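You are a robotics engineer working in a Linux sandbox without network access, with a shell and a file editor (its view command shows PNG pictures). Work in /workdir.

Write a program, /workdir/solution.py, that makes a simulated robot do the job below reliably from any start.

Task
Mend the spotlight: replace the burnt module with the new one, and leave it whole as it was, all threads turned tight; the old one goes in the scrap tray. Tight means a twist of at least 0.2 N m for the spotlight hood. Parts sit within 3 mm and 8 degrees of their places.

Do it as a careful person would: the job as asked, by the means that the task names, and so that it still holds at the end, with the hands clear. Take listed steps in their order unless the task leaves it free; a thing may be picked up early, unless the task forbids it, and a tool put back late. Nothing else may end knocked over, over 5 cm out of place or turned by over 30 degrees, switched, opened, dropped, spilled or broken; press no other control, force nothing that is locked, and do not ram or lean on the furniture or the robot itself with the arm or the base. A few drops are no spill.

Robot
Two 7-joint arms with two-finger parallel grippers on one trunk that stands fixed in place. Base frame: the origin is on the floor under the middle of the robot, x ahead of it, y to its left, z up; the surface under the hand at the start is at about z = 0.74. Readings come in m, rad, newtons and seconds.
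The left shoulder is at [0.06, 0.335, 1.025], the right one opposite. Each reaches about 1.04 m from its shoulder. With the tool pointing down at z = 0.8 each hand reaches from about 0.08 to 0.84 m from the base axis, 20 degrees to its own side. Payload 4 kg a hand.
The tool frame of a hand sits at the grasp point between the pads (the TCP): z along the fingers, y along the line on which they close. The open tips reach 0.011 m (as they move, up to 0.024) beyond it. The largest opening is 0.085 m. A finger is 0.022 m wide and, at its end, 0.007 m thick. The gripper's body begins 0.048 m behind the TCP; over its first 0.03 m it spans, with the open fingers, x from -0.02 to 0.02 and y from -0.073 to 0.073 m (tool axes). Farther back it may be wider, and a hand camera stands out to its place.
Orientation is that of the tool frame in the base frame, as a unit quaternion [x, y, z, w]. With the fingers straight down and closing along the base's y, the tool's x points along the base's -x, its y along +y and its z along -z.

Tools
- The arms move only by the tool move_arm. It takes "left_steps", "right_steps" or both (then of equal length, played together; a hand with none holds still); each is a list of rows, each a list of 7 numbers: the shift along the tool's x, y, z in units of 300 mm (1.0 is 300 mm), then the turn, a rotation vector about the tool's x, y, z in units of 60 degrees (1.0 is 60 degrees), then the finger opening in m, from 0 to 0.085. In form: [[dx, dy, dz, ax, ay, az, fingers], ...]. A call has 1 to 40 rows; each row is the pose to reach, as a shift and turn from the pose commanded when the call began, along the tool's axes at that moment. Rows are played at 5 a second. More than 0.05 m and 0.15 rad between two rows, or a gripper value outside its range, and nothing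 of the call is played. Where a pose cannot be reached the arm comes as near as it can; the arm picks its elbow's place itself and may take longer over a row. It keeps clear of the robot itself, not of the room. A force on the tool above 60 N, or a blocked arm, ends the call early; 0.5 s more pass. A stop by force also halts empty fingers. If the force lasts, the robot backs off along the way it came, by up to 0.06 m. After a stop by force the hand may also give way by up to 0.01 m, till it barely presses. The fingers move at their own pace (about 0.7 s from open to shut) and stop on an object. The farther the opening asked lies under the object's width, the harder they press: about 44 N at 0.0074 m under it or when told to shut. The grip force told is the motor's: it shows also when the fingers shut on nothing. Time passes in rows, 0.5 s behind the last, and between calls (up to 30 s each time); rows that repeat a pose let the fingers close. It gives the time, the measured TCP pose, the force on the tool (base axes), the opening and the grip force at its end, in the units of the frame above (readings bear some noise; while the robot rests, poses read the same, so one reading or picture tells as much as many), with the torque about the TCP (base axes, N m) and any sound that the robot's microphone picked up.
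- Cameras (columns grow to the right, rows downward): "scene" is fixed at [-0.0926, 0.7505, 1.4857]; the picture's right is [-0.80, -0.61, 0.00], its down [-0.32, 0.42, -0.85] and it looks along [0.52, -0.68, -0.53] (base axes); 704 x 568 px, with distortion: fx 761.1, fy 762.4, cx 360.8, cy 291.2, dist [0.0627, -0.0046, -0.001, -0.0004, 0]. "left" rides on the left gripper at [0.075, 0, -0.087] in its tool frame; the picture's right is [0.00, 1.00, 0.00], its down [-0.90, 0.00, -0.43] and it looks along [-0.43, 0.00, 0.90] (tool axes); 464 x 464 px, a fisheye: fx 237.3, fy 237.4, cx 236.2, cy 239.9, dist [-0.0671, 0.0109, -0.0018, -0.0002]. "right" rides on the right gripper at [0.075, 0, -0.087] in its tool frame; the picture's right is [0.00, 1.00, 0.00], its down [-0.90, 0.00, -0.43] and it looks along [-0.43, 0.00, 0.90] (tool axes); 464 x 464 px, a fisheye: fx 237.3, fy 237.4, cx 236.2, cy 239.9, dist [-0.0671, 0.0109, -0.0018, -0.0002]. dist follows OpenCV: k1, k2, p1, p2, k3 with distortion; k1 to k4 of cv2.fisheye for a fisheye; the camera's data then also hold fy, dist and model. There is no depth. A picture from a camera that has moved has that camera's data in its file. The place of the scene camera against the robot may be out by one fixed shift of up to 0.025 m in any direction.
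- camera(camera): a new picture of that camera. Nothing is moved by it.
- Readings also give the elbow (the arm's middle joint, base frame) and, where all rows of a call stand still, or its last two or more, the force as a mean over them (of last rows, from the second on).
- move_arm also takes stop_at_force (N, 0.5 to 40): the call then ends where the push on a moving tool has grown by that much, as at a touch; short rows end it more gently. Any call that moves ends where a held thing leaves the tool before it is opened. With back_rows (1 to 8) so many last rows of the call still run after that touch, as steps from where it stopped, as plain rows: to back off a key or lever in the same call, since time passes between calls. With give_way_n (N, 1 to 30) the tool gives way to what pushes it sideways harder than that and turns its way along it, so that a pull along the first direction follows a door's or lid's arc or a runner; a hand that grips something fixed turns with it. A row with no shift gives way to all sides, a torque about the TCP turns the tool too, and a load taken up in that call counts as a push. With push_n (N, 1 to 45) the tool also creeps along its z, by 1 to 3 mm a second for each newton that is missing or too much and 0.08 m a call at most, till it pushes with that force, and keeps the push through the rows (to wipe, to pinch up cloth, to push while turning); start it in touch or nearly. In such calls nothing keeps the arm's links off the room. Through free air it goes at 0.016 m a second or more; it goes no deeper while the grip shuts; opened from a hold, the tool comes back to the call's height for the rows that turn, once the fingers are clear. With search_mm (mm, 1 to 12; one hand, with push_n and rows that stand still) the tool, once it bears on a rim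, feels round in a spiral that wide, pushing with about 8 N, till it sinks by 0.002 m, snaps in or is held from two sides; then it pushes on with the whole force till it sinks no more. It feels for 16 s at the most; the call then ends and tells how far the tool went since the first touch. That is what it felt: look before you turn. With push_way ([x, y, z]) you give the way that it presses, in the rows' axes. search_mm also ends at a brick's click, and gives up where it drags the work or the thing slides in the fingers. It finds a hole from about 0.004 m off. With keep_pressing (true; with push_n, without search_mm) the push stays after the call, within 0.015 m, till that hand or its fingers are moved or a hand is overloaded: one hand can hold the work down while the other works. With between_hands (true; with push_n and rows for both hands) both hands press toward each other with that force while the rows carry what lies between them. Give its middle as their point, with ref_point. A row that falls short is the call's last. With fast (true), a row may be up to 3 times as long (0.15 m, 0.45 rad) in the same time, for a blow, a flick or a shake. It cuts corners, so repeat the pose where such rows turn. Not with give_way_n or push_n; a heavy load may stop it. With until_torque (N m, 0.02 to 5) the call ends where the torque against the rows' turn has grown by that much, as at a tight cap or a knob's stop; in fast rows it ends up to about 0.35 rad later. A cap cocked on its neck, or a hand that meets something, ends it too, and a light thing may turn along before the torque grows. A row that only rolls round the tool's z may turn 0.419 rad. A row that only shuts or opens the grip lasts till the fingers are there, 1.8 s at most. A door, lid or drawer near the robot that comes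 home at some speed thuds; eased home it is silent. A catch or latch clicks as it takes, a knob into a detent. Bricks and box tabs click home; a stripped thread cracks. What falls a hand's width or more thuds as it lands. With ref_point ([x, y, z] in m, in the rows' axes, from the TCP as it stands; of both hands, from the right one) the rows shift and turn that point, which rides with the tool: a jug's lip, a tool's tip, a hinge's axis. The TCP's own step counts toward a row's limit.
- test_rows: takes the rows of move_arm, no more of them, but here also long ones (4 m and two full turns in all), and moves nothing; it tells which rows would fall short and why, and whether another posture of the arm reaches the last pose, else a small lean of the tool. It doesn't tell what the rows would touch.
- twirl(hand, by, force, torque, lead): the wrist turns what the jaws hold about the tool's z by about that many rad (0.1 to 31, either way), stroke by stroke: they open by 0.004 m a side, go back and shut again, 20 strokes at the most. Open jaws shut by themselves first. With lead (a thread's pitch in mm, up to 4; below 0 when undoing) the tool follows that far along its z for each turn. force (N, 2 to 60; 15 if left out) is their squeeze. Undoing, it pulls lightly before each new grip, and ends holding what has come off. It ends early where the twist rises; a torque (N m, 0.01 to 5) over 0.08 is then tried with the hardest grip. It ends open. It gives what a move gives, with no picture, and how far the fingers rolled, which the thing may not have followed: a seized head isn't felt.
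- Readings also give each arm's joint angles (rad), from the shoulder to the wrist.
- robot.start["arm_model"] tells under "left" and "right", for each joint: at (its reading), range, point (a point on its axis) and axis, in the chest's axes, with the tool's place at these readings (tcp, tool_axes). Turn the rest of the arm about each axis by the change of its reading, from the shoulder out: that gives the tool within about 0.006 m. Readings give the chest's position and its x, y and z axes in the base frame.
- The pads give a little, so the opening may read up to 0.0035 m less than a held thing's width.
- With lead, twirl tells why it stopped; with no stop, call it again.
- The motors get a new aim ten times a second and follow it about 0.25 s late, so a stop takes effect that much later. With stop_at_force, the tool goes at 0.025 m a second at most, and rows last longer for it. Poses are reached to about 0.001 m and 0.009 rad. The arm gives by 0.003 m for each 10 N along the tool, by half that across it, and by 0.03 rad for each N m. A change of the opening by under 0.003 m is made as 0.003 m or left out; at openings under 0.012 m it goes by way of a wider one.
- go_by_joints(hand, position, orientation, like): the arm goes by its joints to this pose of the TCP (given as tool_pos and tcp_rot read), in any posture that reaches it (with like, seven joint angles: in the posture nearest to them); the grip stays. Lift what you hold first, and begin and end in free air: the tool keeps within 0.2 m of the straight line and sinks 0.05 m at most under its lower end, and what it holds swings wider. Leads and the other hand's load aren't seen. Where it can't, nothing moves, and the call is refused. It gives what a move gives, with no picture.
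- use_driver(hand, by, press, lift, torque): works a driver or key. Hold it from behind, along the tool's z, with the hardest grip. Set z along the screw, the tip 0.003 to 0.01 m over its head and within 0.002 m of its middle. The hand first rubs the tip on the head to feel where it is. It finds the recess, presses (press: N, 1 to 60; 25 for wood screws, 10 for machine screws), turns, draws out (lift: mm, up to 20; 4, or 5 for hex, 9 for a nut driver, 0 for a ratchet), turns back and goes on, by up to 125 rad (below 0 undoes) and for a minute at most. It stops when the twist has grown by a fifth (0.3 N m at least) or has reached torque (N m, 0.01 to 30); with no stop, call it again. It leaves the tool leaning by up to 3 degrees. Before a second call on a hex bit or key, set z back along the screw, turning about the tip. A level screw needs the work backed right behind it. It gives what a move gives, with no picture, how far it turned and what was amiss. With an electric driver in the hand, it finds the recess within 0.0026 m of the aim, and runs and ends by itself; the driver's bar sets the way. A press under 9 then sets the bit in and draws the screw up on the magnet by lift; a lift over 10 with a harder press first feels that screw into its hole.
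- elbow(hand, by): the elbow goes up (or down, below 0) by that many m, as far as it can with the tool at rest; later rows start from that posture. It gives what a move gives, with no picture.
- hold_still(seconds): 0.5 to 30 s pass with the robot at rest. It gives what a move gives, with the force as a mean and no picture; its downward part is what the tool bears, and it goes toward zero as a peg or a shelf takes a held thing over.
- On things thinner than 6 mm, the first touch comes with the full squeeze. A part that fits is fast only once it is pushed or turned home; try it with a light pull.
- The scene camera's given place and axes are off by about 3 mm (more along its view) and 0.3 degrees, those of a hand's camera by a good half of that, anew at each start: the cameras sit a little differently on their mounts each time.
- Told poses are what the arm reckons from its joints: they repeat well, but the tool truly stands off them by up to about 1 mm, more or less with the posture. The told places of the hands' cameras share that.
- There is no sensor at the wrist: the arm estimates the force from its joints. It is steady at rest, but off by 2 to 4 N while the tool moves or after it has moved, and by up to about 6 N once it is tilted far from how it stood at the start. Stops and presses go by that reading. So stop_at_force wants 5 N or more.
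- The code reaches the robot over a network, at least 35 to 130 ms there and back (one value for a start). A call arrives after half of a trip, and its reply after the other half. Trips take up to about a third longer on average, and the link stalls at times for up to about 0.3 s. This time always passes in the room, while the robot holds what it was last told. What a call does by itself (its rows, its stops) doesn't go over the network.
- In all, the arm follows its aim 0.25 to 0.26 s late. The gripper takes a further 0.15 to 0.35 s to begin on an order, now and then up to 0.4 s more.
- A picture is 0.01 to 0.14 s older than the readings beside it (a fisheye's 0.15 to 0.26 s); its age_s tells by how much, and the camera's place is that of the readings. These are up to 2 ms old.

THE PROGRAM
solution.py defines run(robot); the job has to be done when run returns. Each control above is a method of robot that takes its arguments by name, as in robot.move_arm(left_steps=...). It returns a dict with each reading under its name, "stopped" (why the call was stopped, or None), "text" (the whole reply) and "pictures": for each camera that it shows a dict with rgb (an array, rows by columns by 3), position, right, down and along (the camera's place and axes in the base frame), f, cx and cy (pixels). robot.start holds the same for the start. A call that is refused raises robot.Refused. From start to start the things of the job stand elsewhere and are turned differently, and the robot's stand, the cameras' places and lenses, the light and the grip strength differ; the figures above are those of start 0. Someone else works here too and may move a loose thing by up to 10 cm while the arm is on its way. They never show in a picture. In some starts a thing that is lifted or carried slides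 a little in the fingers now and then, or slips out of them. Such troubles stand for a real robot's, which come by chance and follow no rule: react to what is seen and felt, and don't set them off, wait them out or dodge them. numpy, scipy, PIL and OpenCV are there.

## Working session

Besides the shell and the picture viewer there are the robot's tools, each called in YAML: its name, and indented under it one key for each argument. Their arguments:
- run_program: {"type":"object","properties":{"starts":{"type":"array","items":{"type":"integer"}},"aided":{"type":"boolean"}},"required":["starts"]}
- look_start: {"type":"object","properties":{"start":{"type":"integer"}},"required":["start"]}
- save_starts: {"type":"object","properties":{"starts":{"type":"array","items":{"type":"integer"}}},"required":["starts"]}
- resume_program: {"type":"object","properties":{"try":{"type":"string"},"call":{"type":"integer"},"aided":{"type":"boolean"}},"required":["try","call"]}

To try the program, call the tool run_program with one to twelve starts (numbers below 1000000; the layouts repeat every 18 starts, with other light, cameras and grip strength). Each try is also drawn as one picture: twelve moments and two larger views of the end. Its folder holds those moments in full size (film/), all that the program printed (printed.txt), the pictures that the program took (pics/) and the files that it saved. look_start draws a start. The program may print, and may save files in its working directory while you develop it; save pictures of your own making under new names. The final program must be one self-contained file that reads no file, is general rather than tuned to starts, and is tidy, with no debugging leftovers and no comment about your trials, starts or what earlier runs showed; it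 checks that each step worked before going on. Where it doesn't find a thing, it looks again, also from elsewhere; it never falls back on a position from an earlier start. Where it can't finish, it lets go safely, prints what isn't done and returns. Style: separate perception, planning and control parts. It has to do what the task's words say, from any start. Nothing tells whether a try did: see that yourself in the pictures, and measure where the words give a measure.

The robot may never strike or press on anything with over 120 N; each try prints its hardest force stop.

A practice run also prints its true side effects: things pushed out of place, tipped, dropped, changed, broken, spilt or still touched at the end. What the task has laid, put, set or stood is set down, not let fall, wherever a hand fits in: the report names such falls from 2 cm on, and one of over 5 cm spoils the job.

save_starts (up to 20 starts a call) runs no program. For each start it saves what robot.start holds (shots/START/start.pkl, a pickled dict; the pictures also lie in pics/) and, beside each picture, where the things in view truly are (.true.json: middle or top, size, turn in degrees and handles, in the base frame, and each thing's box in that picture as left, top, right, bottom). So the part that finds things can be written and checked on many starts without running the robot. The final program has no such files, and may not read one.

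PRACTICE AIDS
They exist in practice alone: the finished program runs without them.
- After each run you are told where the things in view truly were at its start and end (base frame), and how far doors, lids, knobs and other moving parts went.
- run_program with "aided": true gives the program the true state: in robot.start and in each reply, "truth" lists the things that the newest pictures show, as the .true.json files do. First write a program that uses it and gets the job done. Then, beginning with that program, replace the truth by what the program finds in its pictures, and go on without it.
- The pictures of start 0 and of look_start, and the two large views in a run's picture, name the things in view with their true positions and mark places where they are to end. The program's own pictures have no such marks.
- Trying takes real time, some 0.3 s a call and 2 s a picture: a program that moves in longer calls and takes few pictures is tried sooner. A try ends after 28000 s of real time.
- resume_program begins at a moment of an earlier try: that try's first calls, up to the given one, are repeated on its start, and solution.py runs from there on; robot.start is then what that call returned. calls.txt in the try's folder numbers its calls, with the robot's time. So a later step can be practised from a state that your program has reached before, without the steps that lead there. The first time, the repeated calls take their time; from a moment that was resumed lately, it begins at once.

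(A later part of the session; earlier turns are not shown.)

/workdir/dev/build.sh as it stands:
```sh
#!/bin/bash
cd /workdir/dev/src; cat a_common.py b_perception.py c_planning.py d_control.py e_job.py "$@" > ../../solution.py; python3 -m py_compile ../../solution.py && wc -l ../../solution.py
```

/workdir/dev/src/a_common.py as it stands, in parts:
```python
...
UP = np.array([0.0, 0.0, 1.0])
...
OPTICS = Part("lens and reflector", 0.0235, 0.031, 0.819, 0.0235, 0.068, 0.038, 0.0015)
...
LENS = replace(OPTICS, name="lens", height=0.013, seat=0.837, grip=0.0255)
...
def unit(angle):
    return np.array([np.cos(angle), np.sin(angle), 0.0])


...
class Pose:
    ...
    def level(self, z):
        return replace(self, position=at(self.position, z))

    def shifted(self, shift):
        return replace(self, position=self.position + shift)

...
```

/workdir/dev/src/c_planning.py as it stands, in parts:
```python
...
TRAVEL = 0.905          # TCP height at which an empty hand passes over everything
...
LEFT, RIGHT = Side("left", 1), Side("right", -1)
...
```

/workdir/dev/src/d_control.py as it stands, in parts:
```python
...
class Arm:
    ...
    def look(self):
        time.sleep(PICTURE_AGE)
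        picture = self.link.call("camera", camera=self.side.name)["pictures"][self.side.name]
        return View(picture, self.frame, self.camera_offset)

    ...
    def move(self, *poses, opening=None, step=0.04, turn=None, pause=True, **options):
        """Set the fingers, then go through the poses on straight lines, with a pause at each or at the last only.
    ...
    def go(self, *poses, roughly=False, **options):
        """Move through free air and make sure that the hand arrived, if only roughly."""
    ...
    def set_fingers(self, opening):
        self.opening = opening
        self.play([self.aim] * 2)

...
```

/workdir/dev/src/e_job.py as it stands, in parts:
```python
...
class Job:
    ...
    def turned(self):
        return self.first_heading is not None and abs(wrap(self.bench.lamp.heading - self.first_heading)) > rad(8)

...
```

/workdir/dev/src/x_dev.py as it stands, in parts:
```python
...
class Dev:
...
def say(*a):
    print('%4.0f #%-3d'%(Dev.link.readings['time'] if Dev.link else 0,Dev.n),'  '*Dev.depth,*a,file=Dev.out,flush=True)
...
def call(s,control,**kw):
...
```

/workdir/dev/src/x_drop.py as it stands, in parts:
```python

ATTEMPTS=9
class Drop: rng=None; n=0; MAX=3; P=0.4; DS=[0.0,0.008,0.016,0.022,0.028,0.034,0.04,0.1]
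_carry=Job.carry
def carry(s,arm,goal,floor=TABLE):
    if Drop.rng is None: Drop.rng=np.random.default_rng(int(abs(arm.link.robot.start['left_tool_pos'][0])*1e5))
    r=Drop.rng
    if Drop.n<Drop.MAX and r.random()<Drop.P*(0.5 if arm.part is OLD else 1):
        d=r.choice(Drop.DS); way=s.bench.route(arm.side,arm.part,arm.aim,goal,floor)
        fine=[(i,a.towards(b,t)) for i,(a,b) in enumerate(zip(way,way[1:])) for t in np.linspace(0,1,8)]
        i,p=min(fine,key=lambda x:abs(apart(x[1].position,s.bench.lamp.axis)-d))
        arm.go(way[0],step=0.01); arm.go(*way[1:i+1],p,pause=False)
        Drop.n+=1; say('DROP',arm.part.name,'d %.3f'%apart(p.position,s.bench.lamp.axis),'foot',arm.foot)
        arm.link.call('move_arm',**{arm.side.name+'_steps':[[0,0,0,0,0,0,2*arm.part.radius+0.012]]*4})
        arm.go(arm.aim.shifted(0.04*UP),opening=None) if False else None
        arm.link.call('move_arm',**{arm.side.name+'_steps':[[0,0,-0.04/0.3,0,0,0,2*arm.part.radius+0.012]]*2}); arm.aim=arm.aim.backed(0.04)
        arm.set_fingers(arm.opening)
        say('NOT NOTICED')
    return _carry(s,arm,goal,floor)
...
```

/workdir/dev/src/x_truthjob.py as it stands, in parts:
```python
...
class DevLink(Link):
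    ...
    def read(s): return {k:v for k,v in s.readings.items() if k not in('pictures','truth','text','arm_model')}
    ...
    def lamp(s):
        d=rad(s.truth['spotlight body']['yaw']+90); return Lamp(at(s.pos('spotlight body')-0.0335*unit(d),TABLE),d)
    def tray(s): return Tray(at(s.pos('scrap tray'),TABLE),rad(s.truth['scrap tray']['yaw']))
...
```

run_program:
  starts: [18,20,22,24,27,29,30,33,34,35]
  aided: true

```text
start 18: the program ran to its end; ended at 516 s after 227 calls; force stops 0; side effects: none; picture: runs/021_start18/film.png
truly, at the start (base frame, m): spotlight body middle [0.549, -0.03, 0.777], turned -18.0 degrees; module middle [0.564, -0.197, 0.747], turned 76.0 degrees; spotlight lens middle [0.538, -0.062, 0.844], turned -18.0 degrees; spotlight hood middle [0.538, -0.062, 0.827], turned -18.0 degrees; scrap tray top [0.547, 0.182, 0.744], turned -100.0 degrees; scrap tray middle [0.547, 0.182, 0.756], turned -100.0 degrees; leaflet middle [0.844, -0.079, 0.873], turned -93.0 degrees
truly, at the end (base frame, m): spotlight body middle [0.548, -0.03, 0.777], turned -18.0 degrees; spotlight lens middle [0.538, -0.062, 0.844], turned -68.0 degrees; spotlight hood middle [0.538, -0.062, 0.827], turned -99.0 degrees; burnt module middle [0.545, 0.181, 0.751], turned -41.0 degrees; scrap tray top [0.547, 0.182, 0.744], turned -100.0 degrees; scrap tray middle [0.547, 0.182, 0.756], turned -100.0 degrees
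The spotlight is mended, and the burnt module is in the scrap tray.

start 20: the program ran to its end; ended at 586 s after 248 calls; force stops 0; side effects: none; picture: runs/021_start20/film.png
truly, at the start (base frame, m): spotlight body middle [0.676, -0.018, 0.777], turned -46.0 degrees; module middle [0.624, -0.186, 0.747], turned -141.0 degrees; spotlight lens middle [0.652, -0.041, 0.844], turned -46.0 degrees; spotlight hood middle [0.652, -0.041, 0.827], turned -46.0 degrees; scrap tray top [0.859, 0.256, 0.744], turned -125.0 degrees
truly, at the end (base frame, m): spotlight body middle [0.675, -0.014, 0.777], turned -45.0 degrees; spotlight lens middle [0.653, -0.037, 0.844], turned -61.0 degrees; spotlight hood middle [0.651, -0.038, 0.827], turned 78.0 degrees; burnt module middle [0.853, 0.246, 0.751], turned -79.0 degrees; scrap tray top [0.859, 0.256, 0.744], turned -125.0 degrees
The spotlight is mended, and the burnt module is in the scrap tray.

start 22: the program ran to its end; ended at 568 s after 260 calls; force stops 0; side effects: none; picture: runs/021_start22/film.png
truly, at the start (base frame, m): spotlight body middle [0.711, -0.113, 0.777], turned -78.0 degrees; module middle [0.45, -0.104, 0.747], turned -32.0 degrees; spotlight lens middle [0.678, -0.12, 0.844], turned -78.0 degrees; spotlight hood middle [0.678, -0.12, 0.827], turned -78.0 degrees; scrap tray top [0.692, 0.117, 0.744], turned 105.0 degrees; scrap tray middle [0.692, 0.117, 0.756], turned 105.0 degrees
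truly, at the end (base frame, m): spotlight body middle [0.71, -0.111, 0.777], turned -75.0 degrees; spotlight lens middle [0.678, -0.118, 0.844], turned -75.0 degrees; spotlight hood middle [0.677, -0.119, 0.827], turned -75.0 degrees; burnt module middle [0.687, 0.114, 0.751], turned -127.0 degrees; scrap tray top [0.692, 0.117, 0.744], turned 105.0 degrees; yellow lamp middle [0.44, -0.82, 0.792], turned -90.0 degrees; red lamp middle [0.516, -0.82, 0.792], turned -90.0 degrees
The spotlight is mended, and the burnt module is in the scrap tray.

start 24: the program ran to its end; ended at 614 s after 275 calls; force stops 0; side effects: none; picture: runs/021_start24/film.png
truly, at the start (base frame, m): spotlight body middle [0.676, -0.115, 0.777], turned -109.0 degrees; module middle [0.555, -0.059, 0.747], turned 98.0 degrees; spotlight lens middle [0.644, -0.104, 0.844], turned -109.0 degrees; spotlight hood middle [0.644, -0.104, 0.827], turned -109.0 degrees; scrap tray top [0.622, 0.197, 0.744], turned -56.0 degrees; scrap tray middle [0.622, 0.197, 0.756], turned -56.0 degrees
truly, at the end (base frame, m): spotlight body middle [0.676, -0.11, 0.777], turned -109.0 degrees; spotlight lens middle [0.646, -0.098, 0.844], turned -89.0 degrees; spotlight hood middle [0.644, -0.099, 0.827], turned 9.0 degrees; burnt module middle [0.62, 0.195, 0.751], turned -92.0 degrees; scrap tray top [0.622, 0.197, 0.744], turned -56.0 degrees; scrap tray middle [0.622, 0.197, 0.756], turned -56.0 degrees
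The spotlight is mended, and the burnt module is in the scrap tray.

start 27: the program ran to its end; ended at 573 s after 247 calls; force stops 0; side effects: none; picture: runs/021_start27/film.png
truly, at the start (base frame, m): spotlight body middle [0.682, -0.108, 0.777], turned -101.0 degrees; module middle [0.569, -0.371, 0.747], turned -38.0 degrees; spotlight lens middle [0.649, -0.102, 0.844], turned -101.0 degrees; spotlight hood middle [0.649, -0.102, 0.827], turned -101.0 degrees; scrap tray top [0.587, 0.169, 0.744], turned -85.0 degrees; scrap tray middle [0.587, 0.169, 0.756], turned -85.0 degrees
truly, at the end (base frame, m): spotlight body middle [0.679, -0.103, 0.777], turned -95.0 degrees; spotlight lens middle [0.645, -0.101, 0.844], turned -89.0 degrees; spotlight hood middle [0.645, -0.1, 0.827], turned 0.0 degrees; burnt module middle [0.587, 0.169, 0.751], turned -129.0 degrees; scrap tray top [0.587, 0.169, 0.744], turned -85.0 degrees; scrap tray middle [0.587, 0.169, 0.756], turned -85.0 degrees
The spotlight is mended, and the burnt module is in the scrap tray.

start 29: the program ran to its end; ended at 630 s after 277 calls; force stops 0; side effects: none; picture: runs/021_start29/film.png
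truly, at the start (base frame, m): spotlight body middle [0.743, 0.112, 0.777], turned -69.0 degrees; module middle [0.682, -0.094, 0.747], turned -40.0 degrees; spotlight lens middle [0.711, 0.1, 0.844], turned -69.0 degrees; spotlight hood middle [0.711, 0.1, 0.827], turned -69.0 degrees; scrap tray top [0.669, 0.312, 0.744], turned -60.0 degrees; scrap tray middle [0.669, 0.312, 0.756], turned -60.0 degrees
truly, at the end (base frame, m): spotlight body middle [0.744, 0.108, 0.777], turned -74.0 degrees; spotlight lens middle [0.713, 0.098, 0.844], turned -115.0 degrees; spotlight hood middle [0.712, 0.099, 0.828], turned -72.0 degrees; burnt module middle [0.663, 0.308, 0.751], turned -128.0 degrees; scrap tray top [0.67, 0.312, 0.744], turned -60.0 degrees; yellow lamp middle [0.54, -0.77, 0.792], turned -90.0 degrees; scrap tray middle [0.67, 0.312, 0.756], turned -60.0 degrees; long divider middle [0.407, -0.85, 0.773], turned -90.0 degrees
The spotlight is mended, and the burnt module is in the scrap tray.

start 30: the program ran to its end; ended at 573 s after 261 calls; force stops 0; side effects: none; picture: runs/021_start30/film.png
truly, at the start (base frame, m): spotlight body middle [0.669, -0.139, 0.777], turned -118.0 degrees; module middle [0.477, -0.265, 0.747], turned -60.0 degrees; spotlight lens middle [0.639, -0.124, 0.844], turned -118.0 degrees; spotlight hood middle [0.639, -0.124, 0.827], turned -118.0 degrees; scrap tray top [0.807, 0.187, 0.744], turned -105.0 degrees
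truly, at the end (base frame, m): spotlight body middle [0.667, -0.134, 0.777], turned -114.0 degrees; spotlight lens middle [0.637, -0.12, 0.844], turned -117.0 degrees; spotlight hood middle [0.637, -0.121, 0.827], turned -117.0 degrees; burnt module middle [0.802, 0.184, 0.751], turned -55.0 degrees; scrap tray top [0.808, 0.187, 0.744], turned -105.0 degrees
The spotlight is mended, and the burnt module is in the scrap tray.

start 33: the program ran to its end; ended at 715 s after 320 calls; force stops 0; side effects: none; picture: runs/021_start33/film.png
truly, at the start (base frame, m): spotlight body middle [0.647, -0.011, 0.777], turned -48.0 degrees; module middle [0.57, -0.181, 0.747], turned 85.0 degrees; spotlight lens middle [0.622, -0.034, 0.844], turned -48.0 degrees; spotlight hood middle [0.622, -0.034, 0.827], turned -48.0 degrees; scrap tray top [0.616, 0.32, 0.744], turned -84.0 degrees; scrap tray middle [0.616, 0.32, 0.756], turned -84.0 degrees
truly, at the end (base frame, m): spotlight body middle [0.645, -0.009, 0.777], turned -47.0 degrees; spotlight lens middle [0.622, -0.032, 0.844], turned -46.0 degrees; spotlight hood middle [0.62, -0.032, 0.827], turned -128.0 degrees; burnt module middle [0.614, 0.316, 0.751], turned -135.0 degrees; scrap tray top [0.616, 0.32, 0.744], turned -84.0 degrees; scrap tray middle [0.616, 0.32, 0.756], turned -84.0 degrees; yellow lamp middle [0.44, -0.82, 0.792], turned -90.0 degrees; red lamp middle [0.516, -0.82, 0.792], turned -90.0 degrees
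Interrupted: the hood slipped in the fingers.
The spotlight is mended, and the burnt module is in the scrap tray.

start 34: the program ran to its end; ended at 562 s after 254 calls; force stops 0; side effects: none; picture: runs/021_start34/film.png
truly, at the start (base frame, m): spotlight body middle [0.566, -0.049, 0.777], turned -64.0 degrees; module middle [0.661, -0.198, 0.747], turned 82.0 degrees; spotlight lens middle [0.536, -0.064, 0.844], turned -64.0 degrees; spotlight hood middle [0.536, -0.064, 0.827], turned -64.0 degrees; scrap tray top [0.727, 0.171, 0.744], turned -98.0 degrees; leaflet middle [0.834, -0.14, 0.873], turned -82.0 degrees; scrap tray middle [0.727, 0.171, 0.756], turned -98.0 degrees
truly, at the end (base frame, m): spotlight body middle [0.564, -0.047, 0.777], turned -64.0 degrees; spotlight lens middle [0.534, -0.062, 0.844], turned -74.0 degrees; spotlight hood middle [0.534, -0.062, 0.827], turned 56.0 degrees; burnt module middle [0.725, 0.168, 0.751], turned -54.0 degrees; scrap tray top [0.727, 0.171, 0.744], turned -98.0 degrees
The spotlight is mended, and the burnt module is in the scrap tray.

start 35: the program ran to its end; ended at 579 s after 251 calls; force stops 0; side effects: none; picture: runs/021_start35/film.png
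truly, at the start (base frame, m): spotlight body middle [0.635, -0.034, 0.777], turned -103.0 degrees; module middle [0.495, -0.183, 0.747], turned -26.0 degrees; spotlight lens middle [0.602, -0.026, 0.844], turned -103.0 degrees; spotlight hood middle [0.602, -0.026, 0.827], turned -103.0 degrees; scrap tray top [0.682, 0.23, 0.744], turned -126.0 degrees; scrap tray middle [0.682, 0.23, 0.756], turned -126.0 degrees
truly, at the end (base frame, m): spotlight body middle [0.633, -0.032, 0.777], turned -103.0 degrees; spotlight lens middle [0.602, -0.026, 0.844], turned -84.0 degrees; spotlight hood middle [0.601, -0.025, 0.827], turned 14.0 degrees; burnt module middle [0.677, 0.228, 0.751], turned -79.0 degrees; scrap tray top [0.682, 0.23, 0.744], turned -126.0 degrees
The spotlight is mended, and the burnt module is in the scrap tray.
```

```bash
cd /workdir; python3 dev/scan.py '021_*' | sed 's/  */ /g' | cut -c1-190; grep -n 'tighten\|release_lamp' runs/021_start29/dev.txt | cut -c1-220 | tail -4;  grep -n 'tighten\|release_lamp' runs/021_start18/dev.txt | cut -c1-220 | tail -3; grep -c . runs/021_start18/calls.txt
```

```text
021_start18 right [71.5 71.5] [-4 seat looks [1, 1, 1] insp err 0.6 dz -0.4..1.6 F 9 #122 [('T', 4, [' 0.29', ' 0.69'])] shift 0 TR 0 []
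021_start20 right [42.75 57.75] [ seat looks [1, 1, 1] insp err 0.9 dz -0.2..0.8 F 6 #64 [('T', 5, [' 0.43', ' 0.52'])] shift 0 TR 0 []
021_start22 right [14. 54.] [ 3.8 seat looks [1, 1, 1] insp err 1.2 dz -0.2..1.4 F 9 #129 [('T', 14, [' 0.47', ' 0.62'])] shift 0 TR 0 []
021_start24 right [-20.25 49.75] seat looks [1, 1, 1] insp err 0.5 dz -0.2..1.0 F 8 #146 [('T', 15, [' 0.55', ' 0.84'])] shift 1 TR 0 []
021_start27 right [-6.75 58.25] [ seat looks [1, 1, 1] insp err 1.0 dz -0.2..0.6 F 7 #159 [('T', 11, [' 0.5', ' 0.78'])] shift 0 TR 0 []
021_start29 left [ 20.25 -54.75] seat looks [4, 1, 1] insp err 1.5 dz 0.0..2.2 F 7 #99 [('T', 3, [' 0.33', ' 0.59'])] shift 1 TR 0 []
021_start30 right [-27.25 52.75] seat looks [1, 1, 1] insp err 1.6 dz 0.0..1.6 F 8 #180 [('T', 20, [' 0.44', ' 0.49'])] shift 0 TR 0 []
021_start33 right [43. 58.] [-0.1 seat looks [1, 1, 1] insp err 0.9 dz 0.0..1.4 F 9 #195 [('T', 15, [' 0.6', ' 0.66'])] shift 0 TR 2 [" !! ['heard: thud']"]
021_start34 right [25.25 50.25] [ seat looks [1, 1, 1] insp err 0.7 dz -0.6..0.8 F 5 #211 [('T', 10, [' 0.57', ' 0.71'])] shift 0 TR 0 []
021_start35 right [-14.25 55.75] seat looks [1, 1, 1] insp err 1.2 dz -0.2..0.2 F 11 #176 [('T', 7, [' 0.49', ' 0.46'])] shift 0 TR 0 []
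68: 543 #234      tighten -0.02
69: 546 #237       -> tighten True -0.02 [0.22, 0.33, 0.59] [-1.0, -2.0, -2.0]
71: 557 #244  release_lamp
53: 443 #191      tighten 0.0
54: 447 #195       -> tighten True 0.0 [0.23, 0.35, 0.29, 0.69] [-79.0, -80.0, -81.0, -81.0]
56: 458 #202  release_lamp
227
```

```bash
cd /workdir; grep -n -- '-> tighten' runs/021_start35/dev.txt runs/021_start30/dev.txt | cut -c1-60; cat > dev/src/x_break.py <<'EOF'

def run(robot):
    Dev.out=open('dev.txt','w')
    job=Job(robot); W=job.arms[RIGHT]; H=job.arms[LEFT]; Dev.link=job.link
    W.opening=0.0; H.opening=0.0
    W.move(W.aim,opening=0.068); W.set_fingers(0.068); W.move(W.aim.level(TRAVEL)); W.look(); W.move(W.aim.level(0.841),step=0.02); W.move(W.aim.turned(0.03))
    job.link.call('hold_still',seconds=3); slack=W.twist; W.set_fingers(0.0); out=[]
    for k in range(22):
        W.move(W.aim.turned(0.01)); T=Dev.known
        out.append('%.2f/%d'%(W.twist-slack,T['spotlight hood']['yaw']-T['spotlight body']['yaw']))
    print(' '.join(out))
    W.move(W.aim,opening=0.068)
EOF
dev/build.sh x_dev.py x_break.py; N=$(grep -- '-> tighten' runs/021_start35/dev.txt | tail -1 | sed 's/.*#\([0-9]*\).*/\1/'); echo $N; sed -n "$((N-1)),$((N+2))p" runs/021_start35/calls.txt | cut -c1-120
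```

```text
runs/021_start35/dev.txt:55: 484 #209       -> tighten True 
runs/021_start30/dev.txt:55: 480 #220       -> tighten True 
1734 ../../solution.py
209
208 483.3 s move_arm
209 484.4 s move_arm
210 486.8 s move_arm
211 489.2 s move_arm
```

resume_program:
  try: "runs/021_start35"
  call: 209
  aided: true

```text
start 35: the program ran to its end; ended at 521 s after 31 calls; force stops 0; side effects: spot body is still touched; picture: runs/022_start35/film.png
truly, at the start (base frame, m): spotlight body middle [0.635, -0.034, 0.777], turned -103.0 degrees; module middle [0.495, -0.183, 0.747], turned -26.0 degrees; spotlight lens middle [0.602, -0.026, 0.844], turned -103.0 degrees; spotlight hood middle [0.602, -0.026, 0.827], turned -103.0 degrees; scrap tray top [0.682, 0.23, 0.744], turned -126.0 degrees; scrap tray middle [0.682, 0.23, 0.756], turned -126.0 degrees
truly, at the end (base frame, m): spotlight body middle [0.621, 0.003, 0.778], turned -35.0 degrees; module middle [0.603, -0.025, 0.815], turned -35.0 degrees; spotlight lens middle [0.603, -0.025, 0.844], turned -15.0 degrees; spotlight hood middle [0.602, -0.025, 0.828], turned 95.0 degrees; burnt module middle [0.424, 0.032, 0.747], turned -38.0 degrees; scrap tray top [0.682, 0.23, 0.744], turned -126.0 degrees; scrap tray middle [0.682, 0.23, 0.756], turned -126.0 degrees; leaflet middle [0.879, -0.122, 0.873], turned -87.0 degrees
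-0.09/118 -0.36/118 -0.31/118 -0.33/119 -0.35/119 -0.31/120 -0.37/120 -0.23/121 -0.35/121 -0.29/122 -0.29/123 -0.33/123 -0.26/124 -0.32/124 -0.31/125 -0.21/126 -0.26/126 -0.19/127 -0.27/127 -0.26/128 -0.24/128 -0.20/129
```

```bash
cd /workdir; python3 - <<'EOF'
p='/workdir/dev/src/x_drop.py'; s=open(p).read()
s=s.replace("d=r.choice(Drop.DS);","d=r.choice([0.0,0.006,0.012,0.1,0.13] if arm.part in (OPTICS,LENS) else Drop.DS);")
s=s.replace("        arm.go(arm.aim.shifted(0.04*UP),opening=None) if False else None\n","")
s=s.replace("ATTEMPTS=9","ATTEMPTS=10").replace("MAX=3; P=0.4","MAX=2; P=0.3")
s+='''
class Fib: rng=None; done=set()
def fib(name,p,action):
    f=getattr(Job,name)
    def wrapped(s,*a,**k):
        if Fib.rng is None: Fib.rng=np.random.default_rng(int(abs(s.link.robot.start['left_tool_pos'][1])*1e5))
        if name not in Fib.done and Fib.rng.random()<p:
            Fib.done.add(name); d=Fib.rng.uniform(0.05,0.1)*unit(Fib.rng.uniform(0,6.28)); say('DROP-FIB',name,d); action(s,d,*a)
        return f(s,*a,**k)
    setattr(Job,name,wrapped)
def f_lamp(s,d,*a): s.bench.lamp=replace(s.bench.lamp,axis=s.bench.lamp.axis+d)
def f_tray(s,d,*a): s.bench.tray=replace(s.bench.tray,centre=s.bench.tray.centre+d)
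def f_part(s,d,arm,part,*a): s.bench.places[part]=s.bench.places[part]+d
fib('make_ready',0.3,f_lamp); fib('hold_lamp',0.3,f_lamp); fib('turn_lamp',0.3,f_lamp); fib('carry_to_tray',0.6,f_tray); fib('pick_up',0.2,f_part)
'''
open(p,'w').write(s)
EOF
dev/build.sh x_dev.py x_drop.py
```

```text
1755 ../../solution.py
```

run_program:
  starts: [8,13,19,21,23,25,28,32]
  aided: true

```text
start 8: the program ran to its end; ended at 1129 s after 508 calls; force stops 0; side effects: none; picture: runs/023_start8/film.png
truly, at the start (base frame, m): spotlight body middle [0.576, -0.019, 0.777], turned -161.0 degrees; module middle [0.742, 0.043, 0.747], turned 110.0 degrees; spotlight lens middle [0.565, 0.012, 0.844], turned -161.0 degrees; spotlight hood middle [0.565, 0.012, 0.827], turned -161.0 degrees; scrap tray top [0.664, 0.264, 0.744], turned -64.0 degrees; scrap tray middle [0.664, 0.264, 0.756], turned -64.0 degrees
truly, at the end (base frame, m): spotlight body middle [0.573, -0.016, 0.777], turned -161.0 degrees; spotlight lens middle [0.562, 0.014, 0.844], turned -160.0 degrees; spotlight hood middle [0.562, 0.015, 0.827], turned 49.0 degrees; burnt module middle [0.656, 0.261, 0.751], turned -165.0 degrees; scrap tray top [0.664, 0.264, 0.744], turned -64.0 degrees; yellow lamp middle [0.44, -0.77, 0.792], turned -90.0 degrees; red lamp middle [0.516, -0.77, 0.792], turned -90.0 degrees; scrap tray middle [0.664, 0.264, 0.756], turned -64.0 degrees; long divider middle [0.307, -0.85, 0.773], turned -90.0 degrees; blue lamp middle [0.44, -0.85, 0.792], turned -90.0 degrees
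Interrupted: the new module lies where the left hand cannot take it.
Interrupted: the lens and reflector slipped in the fingers.
Interrupted: the lamp has been moved.
Interrupted: the new module slipped in the fingers.
The spotlight is mended, and the burnt module is in the scrap tray.

start 13: the program ran to its end; ended at 802 s after 371 calls; force stops 0; side effects: none; picture: runs/023_start13/film.png
truly, at the start (base frame, m): spotlight body middle [0.512, -0.009, 0.777], turned -102.0 degrees; module middle [0.614, -0.251, 0.747], turned 7.0 degrees; spotlight lens middle [0.479, -0.002, 0.844], turned -102.0 degrees; spotlight hood middle [0.479, -0.002, 0.827], turned -102.0 degrees; scrap tray top [0.5, 0.163, 0.744], turned -98.0 degrees; scrap tray middle [0.5, 0.163, 0.756], turned -98.0 degrees; leaflet middle [0.803, -0.087, 0.873], turned -80.0 degrees
truly, at the end (base frame, m): spotlight body middle [0.512, -0.009, 0.777], turned -105.0 degrees; spotlight lens middle [0.479, 0.0, 0.844], turned -87.0 degrees; spotlight hood middle [0.479, -0.001, 0.828], turned 12.0 degrees; burnt module middle [0.496, 0.164, 0.751], turned -162.0 degrees; scrap tray top [0.5, 0.163, 0.744], turned -98.0 degrees; scrap tray middle [0.5, 0.163, 0.756], turned -98.0 degrees
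Interrupted: the lamp has been moved.
Interrupted: the new module slipped in the fingers.
Interrupted: the new module slipped in the fingers.
Interrupted: the new module slipped in the fingers.
The spotlight is mended, and the burnt module is in the scrap tray.

start 19: the program ran to its end; ended at 1058 s after 487 calls; force stops 0; side effects: none; picture: runs/023_start19/film.png
truly, at the start (base frame, m): spotlight body middle [0.584, 0.047, 0.777], turned -39.0 degrees; module middle [0.541, -0.113, 0.747], turned -22.0 degrees; spotlight lens middle [0.563, 0.021, 0.844], turned -39.0 degrees; spotlight hood middle [0.563, 0.021, 0.827], turned -39.0 degrees; scrap tray top [0.582, 0.285, 0.744], turned -52.0 degrees; scrap tray middle [0.582, 0.285, 0.756], turned -52.0 degrees; leaflet middle [0.865, 0.103, 0.873], turned -94.0 degrees
truly, at the end (base frame, m): spotlight body middle [0.582, 0.048, 0.777], turned -40.0 degrees; spotlight lens middle [0.561, 0.023, 0.844], turned -40.0 degrees; spotlight hood middle [0.56, 0.022, 0.827], turned -39.0 degrees; burnt module middle [0.588, 0.278, 0.751], turned -4.0 degrees; scrap tray top [0.582, 0.285, 0.744], turned -52.0 degrees; scrap tray middle [0.582, 0.285, 0.756], turned -52.0 degrees; yellow lamp middle [0.44, -0.82, 0.792], turned -90.0 degrees; red lamp middle [0.516, -0.82, 0.792], turned -90.0 degrees
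Interrupted: the fingers did not close on the hood.
Interrupted: the burnt module slipped in the fingers.
Interrupted: the new module slipped in the fingers.
The spotlight is mended, and the burnt module is in the scrap tray.

start 21: the program ran to its end; ended at 1313 s after 614 calls; force stops 0; side effects: none; picture: runs/023_start21/film.png
truly, at the start (base frame, m): spotlight body middle [0.621, -0.199, 0.777], turned -39.0 degrees; module middle [0.65, -0.066, 0.747], turned -91.0 degrees; spotlight lens middle [0.599, -0.225, 0.844], turned -39.0 degrees; spotlight hood middle [0.599, -0.225, 0.827], turned -39.0 degrees; scrap tray top [0.601, 0.232, 0.744], turned -110.0 degrees; scrap tray middle [0.601, 0.232, 0.756], turned -110.0 degrees
truly, at the end (base frame, m): spotlight body middle [0.62, -0.197, 0.777], turned -39.0 degrees; spotlight lens middle [0.599, -0.222, 0.844], turned -38.0 degrees; spotlight hood middle [0.6, -0.224, 0.827], turned -5.0 degrees; burnt module middle [0.599, 0.232, 0.751], turned -64.0 degrees; scrap tray top [0.605, 0.233, 0.744], turned -110.0 degrees; scrap tray middle [0.605, 0.233, 0.756], turned -110.0 degrees
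Interrupted: the burnt module slipped in the fingers.
Interrupted: the lamp has been moved.
Interrupted: the new module slipped in the fingers.
Interrupted: the new module lies where the right hand cannot take it.
The spotlight is mended, and the burnt module is in the scrap tray.

start 23: the program ran to its end; ended at 1063 s after 516 calls; force stops 0; side effects: none; picture: runs/023_start23/film.png
truly, at the start (base frame, m): spotlight body middle [0.541, -0.038, 0.777], turned -76.0 degrees; module middle [0.694, -0.174, 0.747], turned -179.0 degrees; spotlight lens middle [0.508, -0.047, 0.844], turned -76.0 degrees; spotlight hood middle [0.508, -0.047, 0.827], turned -76.0 degrees; scrap tray top [0.614, 0.272, 0.744], turned -125.0 degrees; scrap tray middle [0.614, 0.272, 0.756], turned -125.0 degrees
truly, at the end (base frame, m): spotlight body middle [0.539, -0.036, 0.777], turned -76.0 degrees; spotlight hood middle [0.506, -0.045, 0.827], turned -75.0 degrees; burnt module middle [0.616, 0.273, 0.751], turned -84.0 degrees; scrap tray top [0.614, 0.272, 0.744], turned -125.0 degrees; scrap tray middle [0.614, 0.272, 0.756], turned -125.0 degrees
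Interrupted: the lamp has been moved.
Interrupted: the lamp has been moved.
Interrupted: the new module slipped in the fingers.
Interrupted: the new module slipped in the fingers.
Interrupted: the fingers did not close on the hood.
The spotlight is mended, and the burnt module is in the scrap tray.

start 25: the program ran to its end; ended at 1131 s after 555 calls; force stops 0; side effects: none; picture: runs/023_start25/film.png
truly, at the start (base frame, m): spotlight body middle [0.544, -0.004, 0.777], turned -126.0 degrees; module middle [0.562, -0.161, 0.747], turned 108.0 degrees; spotlight lens middle [0.517, 0.016, 0.844], turned -126.0 degrees; spotlight hood middle [0.517, 0.016, 0.827], turned -126.0 degrees; scrap tray top [0.553, 0.268, 0.744], turned -54.0 degrees; scrap tray middle [0.553, 0.268, 0.756], turned -54.0 degrees; leaflet middle [0.831, -0.049, 0.873], turned -87.0 degrees
truly, at the end (base frame, m): spotlight body middle [0.523, -0.018, 0.777], turned -172.0 degrees; module middle [0.565, -0.014, 0.747], turned -73.0 degrees; reflector middle [0.606, 0.066, 0.751], turned 170.0 degrees; spotlight lens middle [0.606, 0.066, 0.765], turned 171.0 degrees; spotlight hood middle [0.455, 0.096, 0.767], turned -39.0 degrees; burnt module middle [0.366, 0.05, 0.747], turned -170.0 degrees; scrap tray top [0.553, 0.268, 0.744], turned -54.0 degrees; scrap tray middle [0.553, 0.268, 0.756], turned -54.0 degrees; red lamp middle [0.466, -0.82, 0.792], turned -90.0 degrees
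Interrupted: the lamp has been moved.
Interrupted: the lens and reflector slipped in the fingers.
Interrupted: the new module slipped in the fingers.
Interrupted: the new module has fallen where no hand can take it.
Interrupted: the new module has fallen where no hand can take it.
Interrupted: the new module has fallen where no hand can take it.
Interrupted: the new module has fallen where no hand can take it.
Interrupted: the new module has fallen where no hand can take it.
Interrupted: the new module has fallen where no hand can take it.
Interrupted: the new module has fallen where no hand can take it.
Not done: replace the module; close the lamp and tighten its hood; turn the lamp back; put the burnt module in the tray.

start 28: the program ran to its end; ended at 853 s after 396 calls; force stops 0; side effects: none; picture: runs/023_start28/film.png
truly, at the start (base frame, m): spotlight body middle [0.682, 0.032, 0.777], turned -93.0 degrees; module middle [0.737, -0.116, 0.747], turned -115.0 degrees; spotlight lens middle [0.649, 0.034, 0.844], turned -93.0 degrees; spotlight hood middle [0.649, 0.034, 0.827], turned -93.0 degrees; scrap tray top [0.757, 0.232, 0.744], turned -60.0 degrees; scrap tray middle [0.757, 0.232, 0.756], turned -60.0 degrees
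truly, at the end (base frame, m): spotlight body middle [0.681, 0.029, 0.777], turned -99.0 degrees; spotlight lens middle [0.648, 0.034, 0.844], turned -99.0 degrees; spotlight hood middle [0.648, 0.034, 0.828], turned -83.0 degrees; burnt module middle [0.753, 0.23, 0.751], turned -105.0 degrees; scrap tray top [0.757, 0.232, 0.744], turned -60.0 degrees; yellow lamp middle [0.54, -0.77, 0.792], turned -90.0 degrees; long divider middle [0.407, -0.85, 0.773], turned -90.0 degrees
Interrupted: the left hand did not get to [0.734 0.071 0.885].
Interrupted: the new module slipped in the fingers.
Interrupted: the lamp has been moved.
Interrupted: the burnt module slipped in the fingers.
The spotlight is mended, and the burnt module is in the scrap tray.

start 32: the program ran to its end; ended at 1275 s after 700 calls; force stops 0; side effects: none; picture: runs/023_start32/film.png
truly, at the start (base frame, m): spotlight body middle [0.526, -0.075, 0.777], turned -157.0 degrees; module middle [0.721, -0.149, 0.747], turned 31.0 degrees; spotlight lens middle [0.513, -0.044, 0.844], turned -157.0 degrees; spotlight hood middle [0.513, -0.044, 0.827], turned -157.0 degrees; scrap tray top [0.639, 0.159, 0.744], turned -91.0 degrees; scrap tray middle [0.639, 0.159, 0.756], turned -91.0 degrees; leaflet middle [0.874, -0.039, 0.873], turned -91.0 degrees
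truly, at the end (base frame, m): spotlight body middle [0.526, -0.073, 0.777], turned -157.0 degrees; module middle [0.636, -0.028, 0.747], turned -17.0 degrees; reflector middle [0.513, -0.043, 0.83], turned -157.0 degrees; spotlight lens middle [0.513, -0.043, 0.844], turned -157.0 degrees; spotlight hood middle [0.425, 0.006, 0.767], turned -73.0 degrees; burnt module middle [0.513, -0.043, 0.815], turned -157.0 degrees; scrap tray top [0.639, 0.159, 0.744], turned -91.0 degrees
Interrupted: the new module slipped in the fingers.
Interrupted: no longer in the lamp: reflector.
Interrupted: not found: reflector.
Interrupted: not found: reflector.
Interrupted: not found: reflector.
Interrupted: not found: reflector.
Interrupted: not found: reflector.
Interrupted: not found: reflector.
Interrupted: not found: reflector.
Interrupted: not found: reflector.
Not done: replace the module; close the lamp and tighten its hood; put the burnt module in the tray.
```

```bash
cd /workdir && ls dev dev/src runs | head -100 && wc -l dev/src/*.py && cat dev/build.sh && ls runs/023_start32 | head
```

```text
dev:
__pycache__
a.png
aided.py
b.png
brief.sh
build.sh
calls.py
ed1.py
ed2.py
ed3.py
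ed4.py
ed5.py
ed6.py
ed7.py
ed8.py
ed9.py
ev.py
keep
layouts.json
lib0.py
mont.py
old
scan.py
show.py
showlog.py
src
sub.py
t1.py
t2.py
t3.py
t4.py
t5.py
t6.py
t7.py
t8.py
t_f.py
vis0.py

dev/src:
a_common.py
b_perception.py
c_planning.py
d_control.py
e_job.py
x_break.py
x_dev.py
x_drop.py
x_states.py
x_tip.py
x_truthjob.py

runs:
002_start1
003_start1
004_start1
005_start1
006_start1
007_start1
008_start1
009_start1
010_start1
011_start1
011_start11
012_start0
012_start11
012_start13
012_start17
012_start3
012_start6
012_start7
012_start8
013_start0
013_start11
013_start6
014_start1
014_start10
014_start13
014_start14
014_start17
014_start2
014_start3
014_start4
014_start5
014_start7
014_start8
014_start9
015_start10
016_start0
017_start4
018_start14
018_start3
018_start5
018_start8
019_start1
019_start14
019_start3
019_start8
020_start1
020_start10
   152 dev/src/a_common.py
   380 dev/src/b_perception.py
   365 dev/src/c_planning.py
   196 dev/src/d_control.py
   556 dev/src/e_job.py
    12 dev/src/x_break.py
    73 dev/src/x_dev.py
    33 dev/src/x_drop.py
    53 dev/src/x_states.py
    27 dev/src/x_tip.py
   192 dev/src/x_truthjob.py
  2039 total
#!/bin/bash
cd /workdir/dev/src; cat a_common.py b_perception.py c_planning.py d_control.py e_job.py "$@" > ../../solution.py; python3 -m py_compile ../../solution.py && wc -l ../../solution.py
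calls.pkl
calls.txt
dev.txt
film
film.png
log.pkl
pics
printed.txt
solution.py
```

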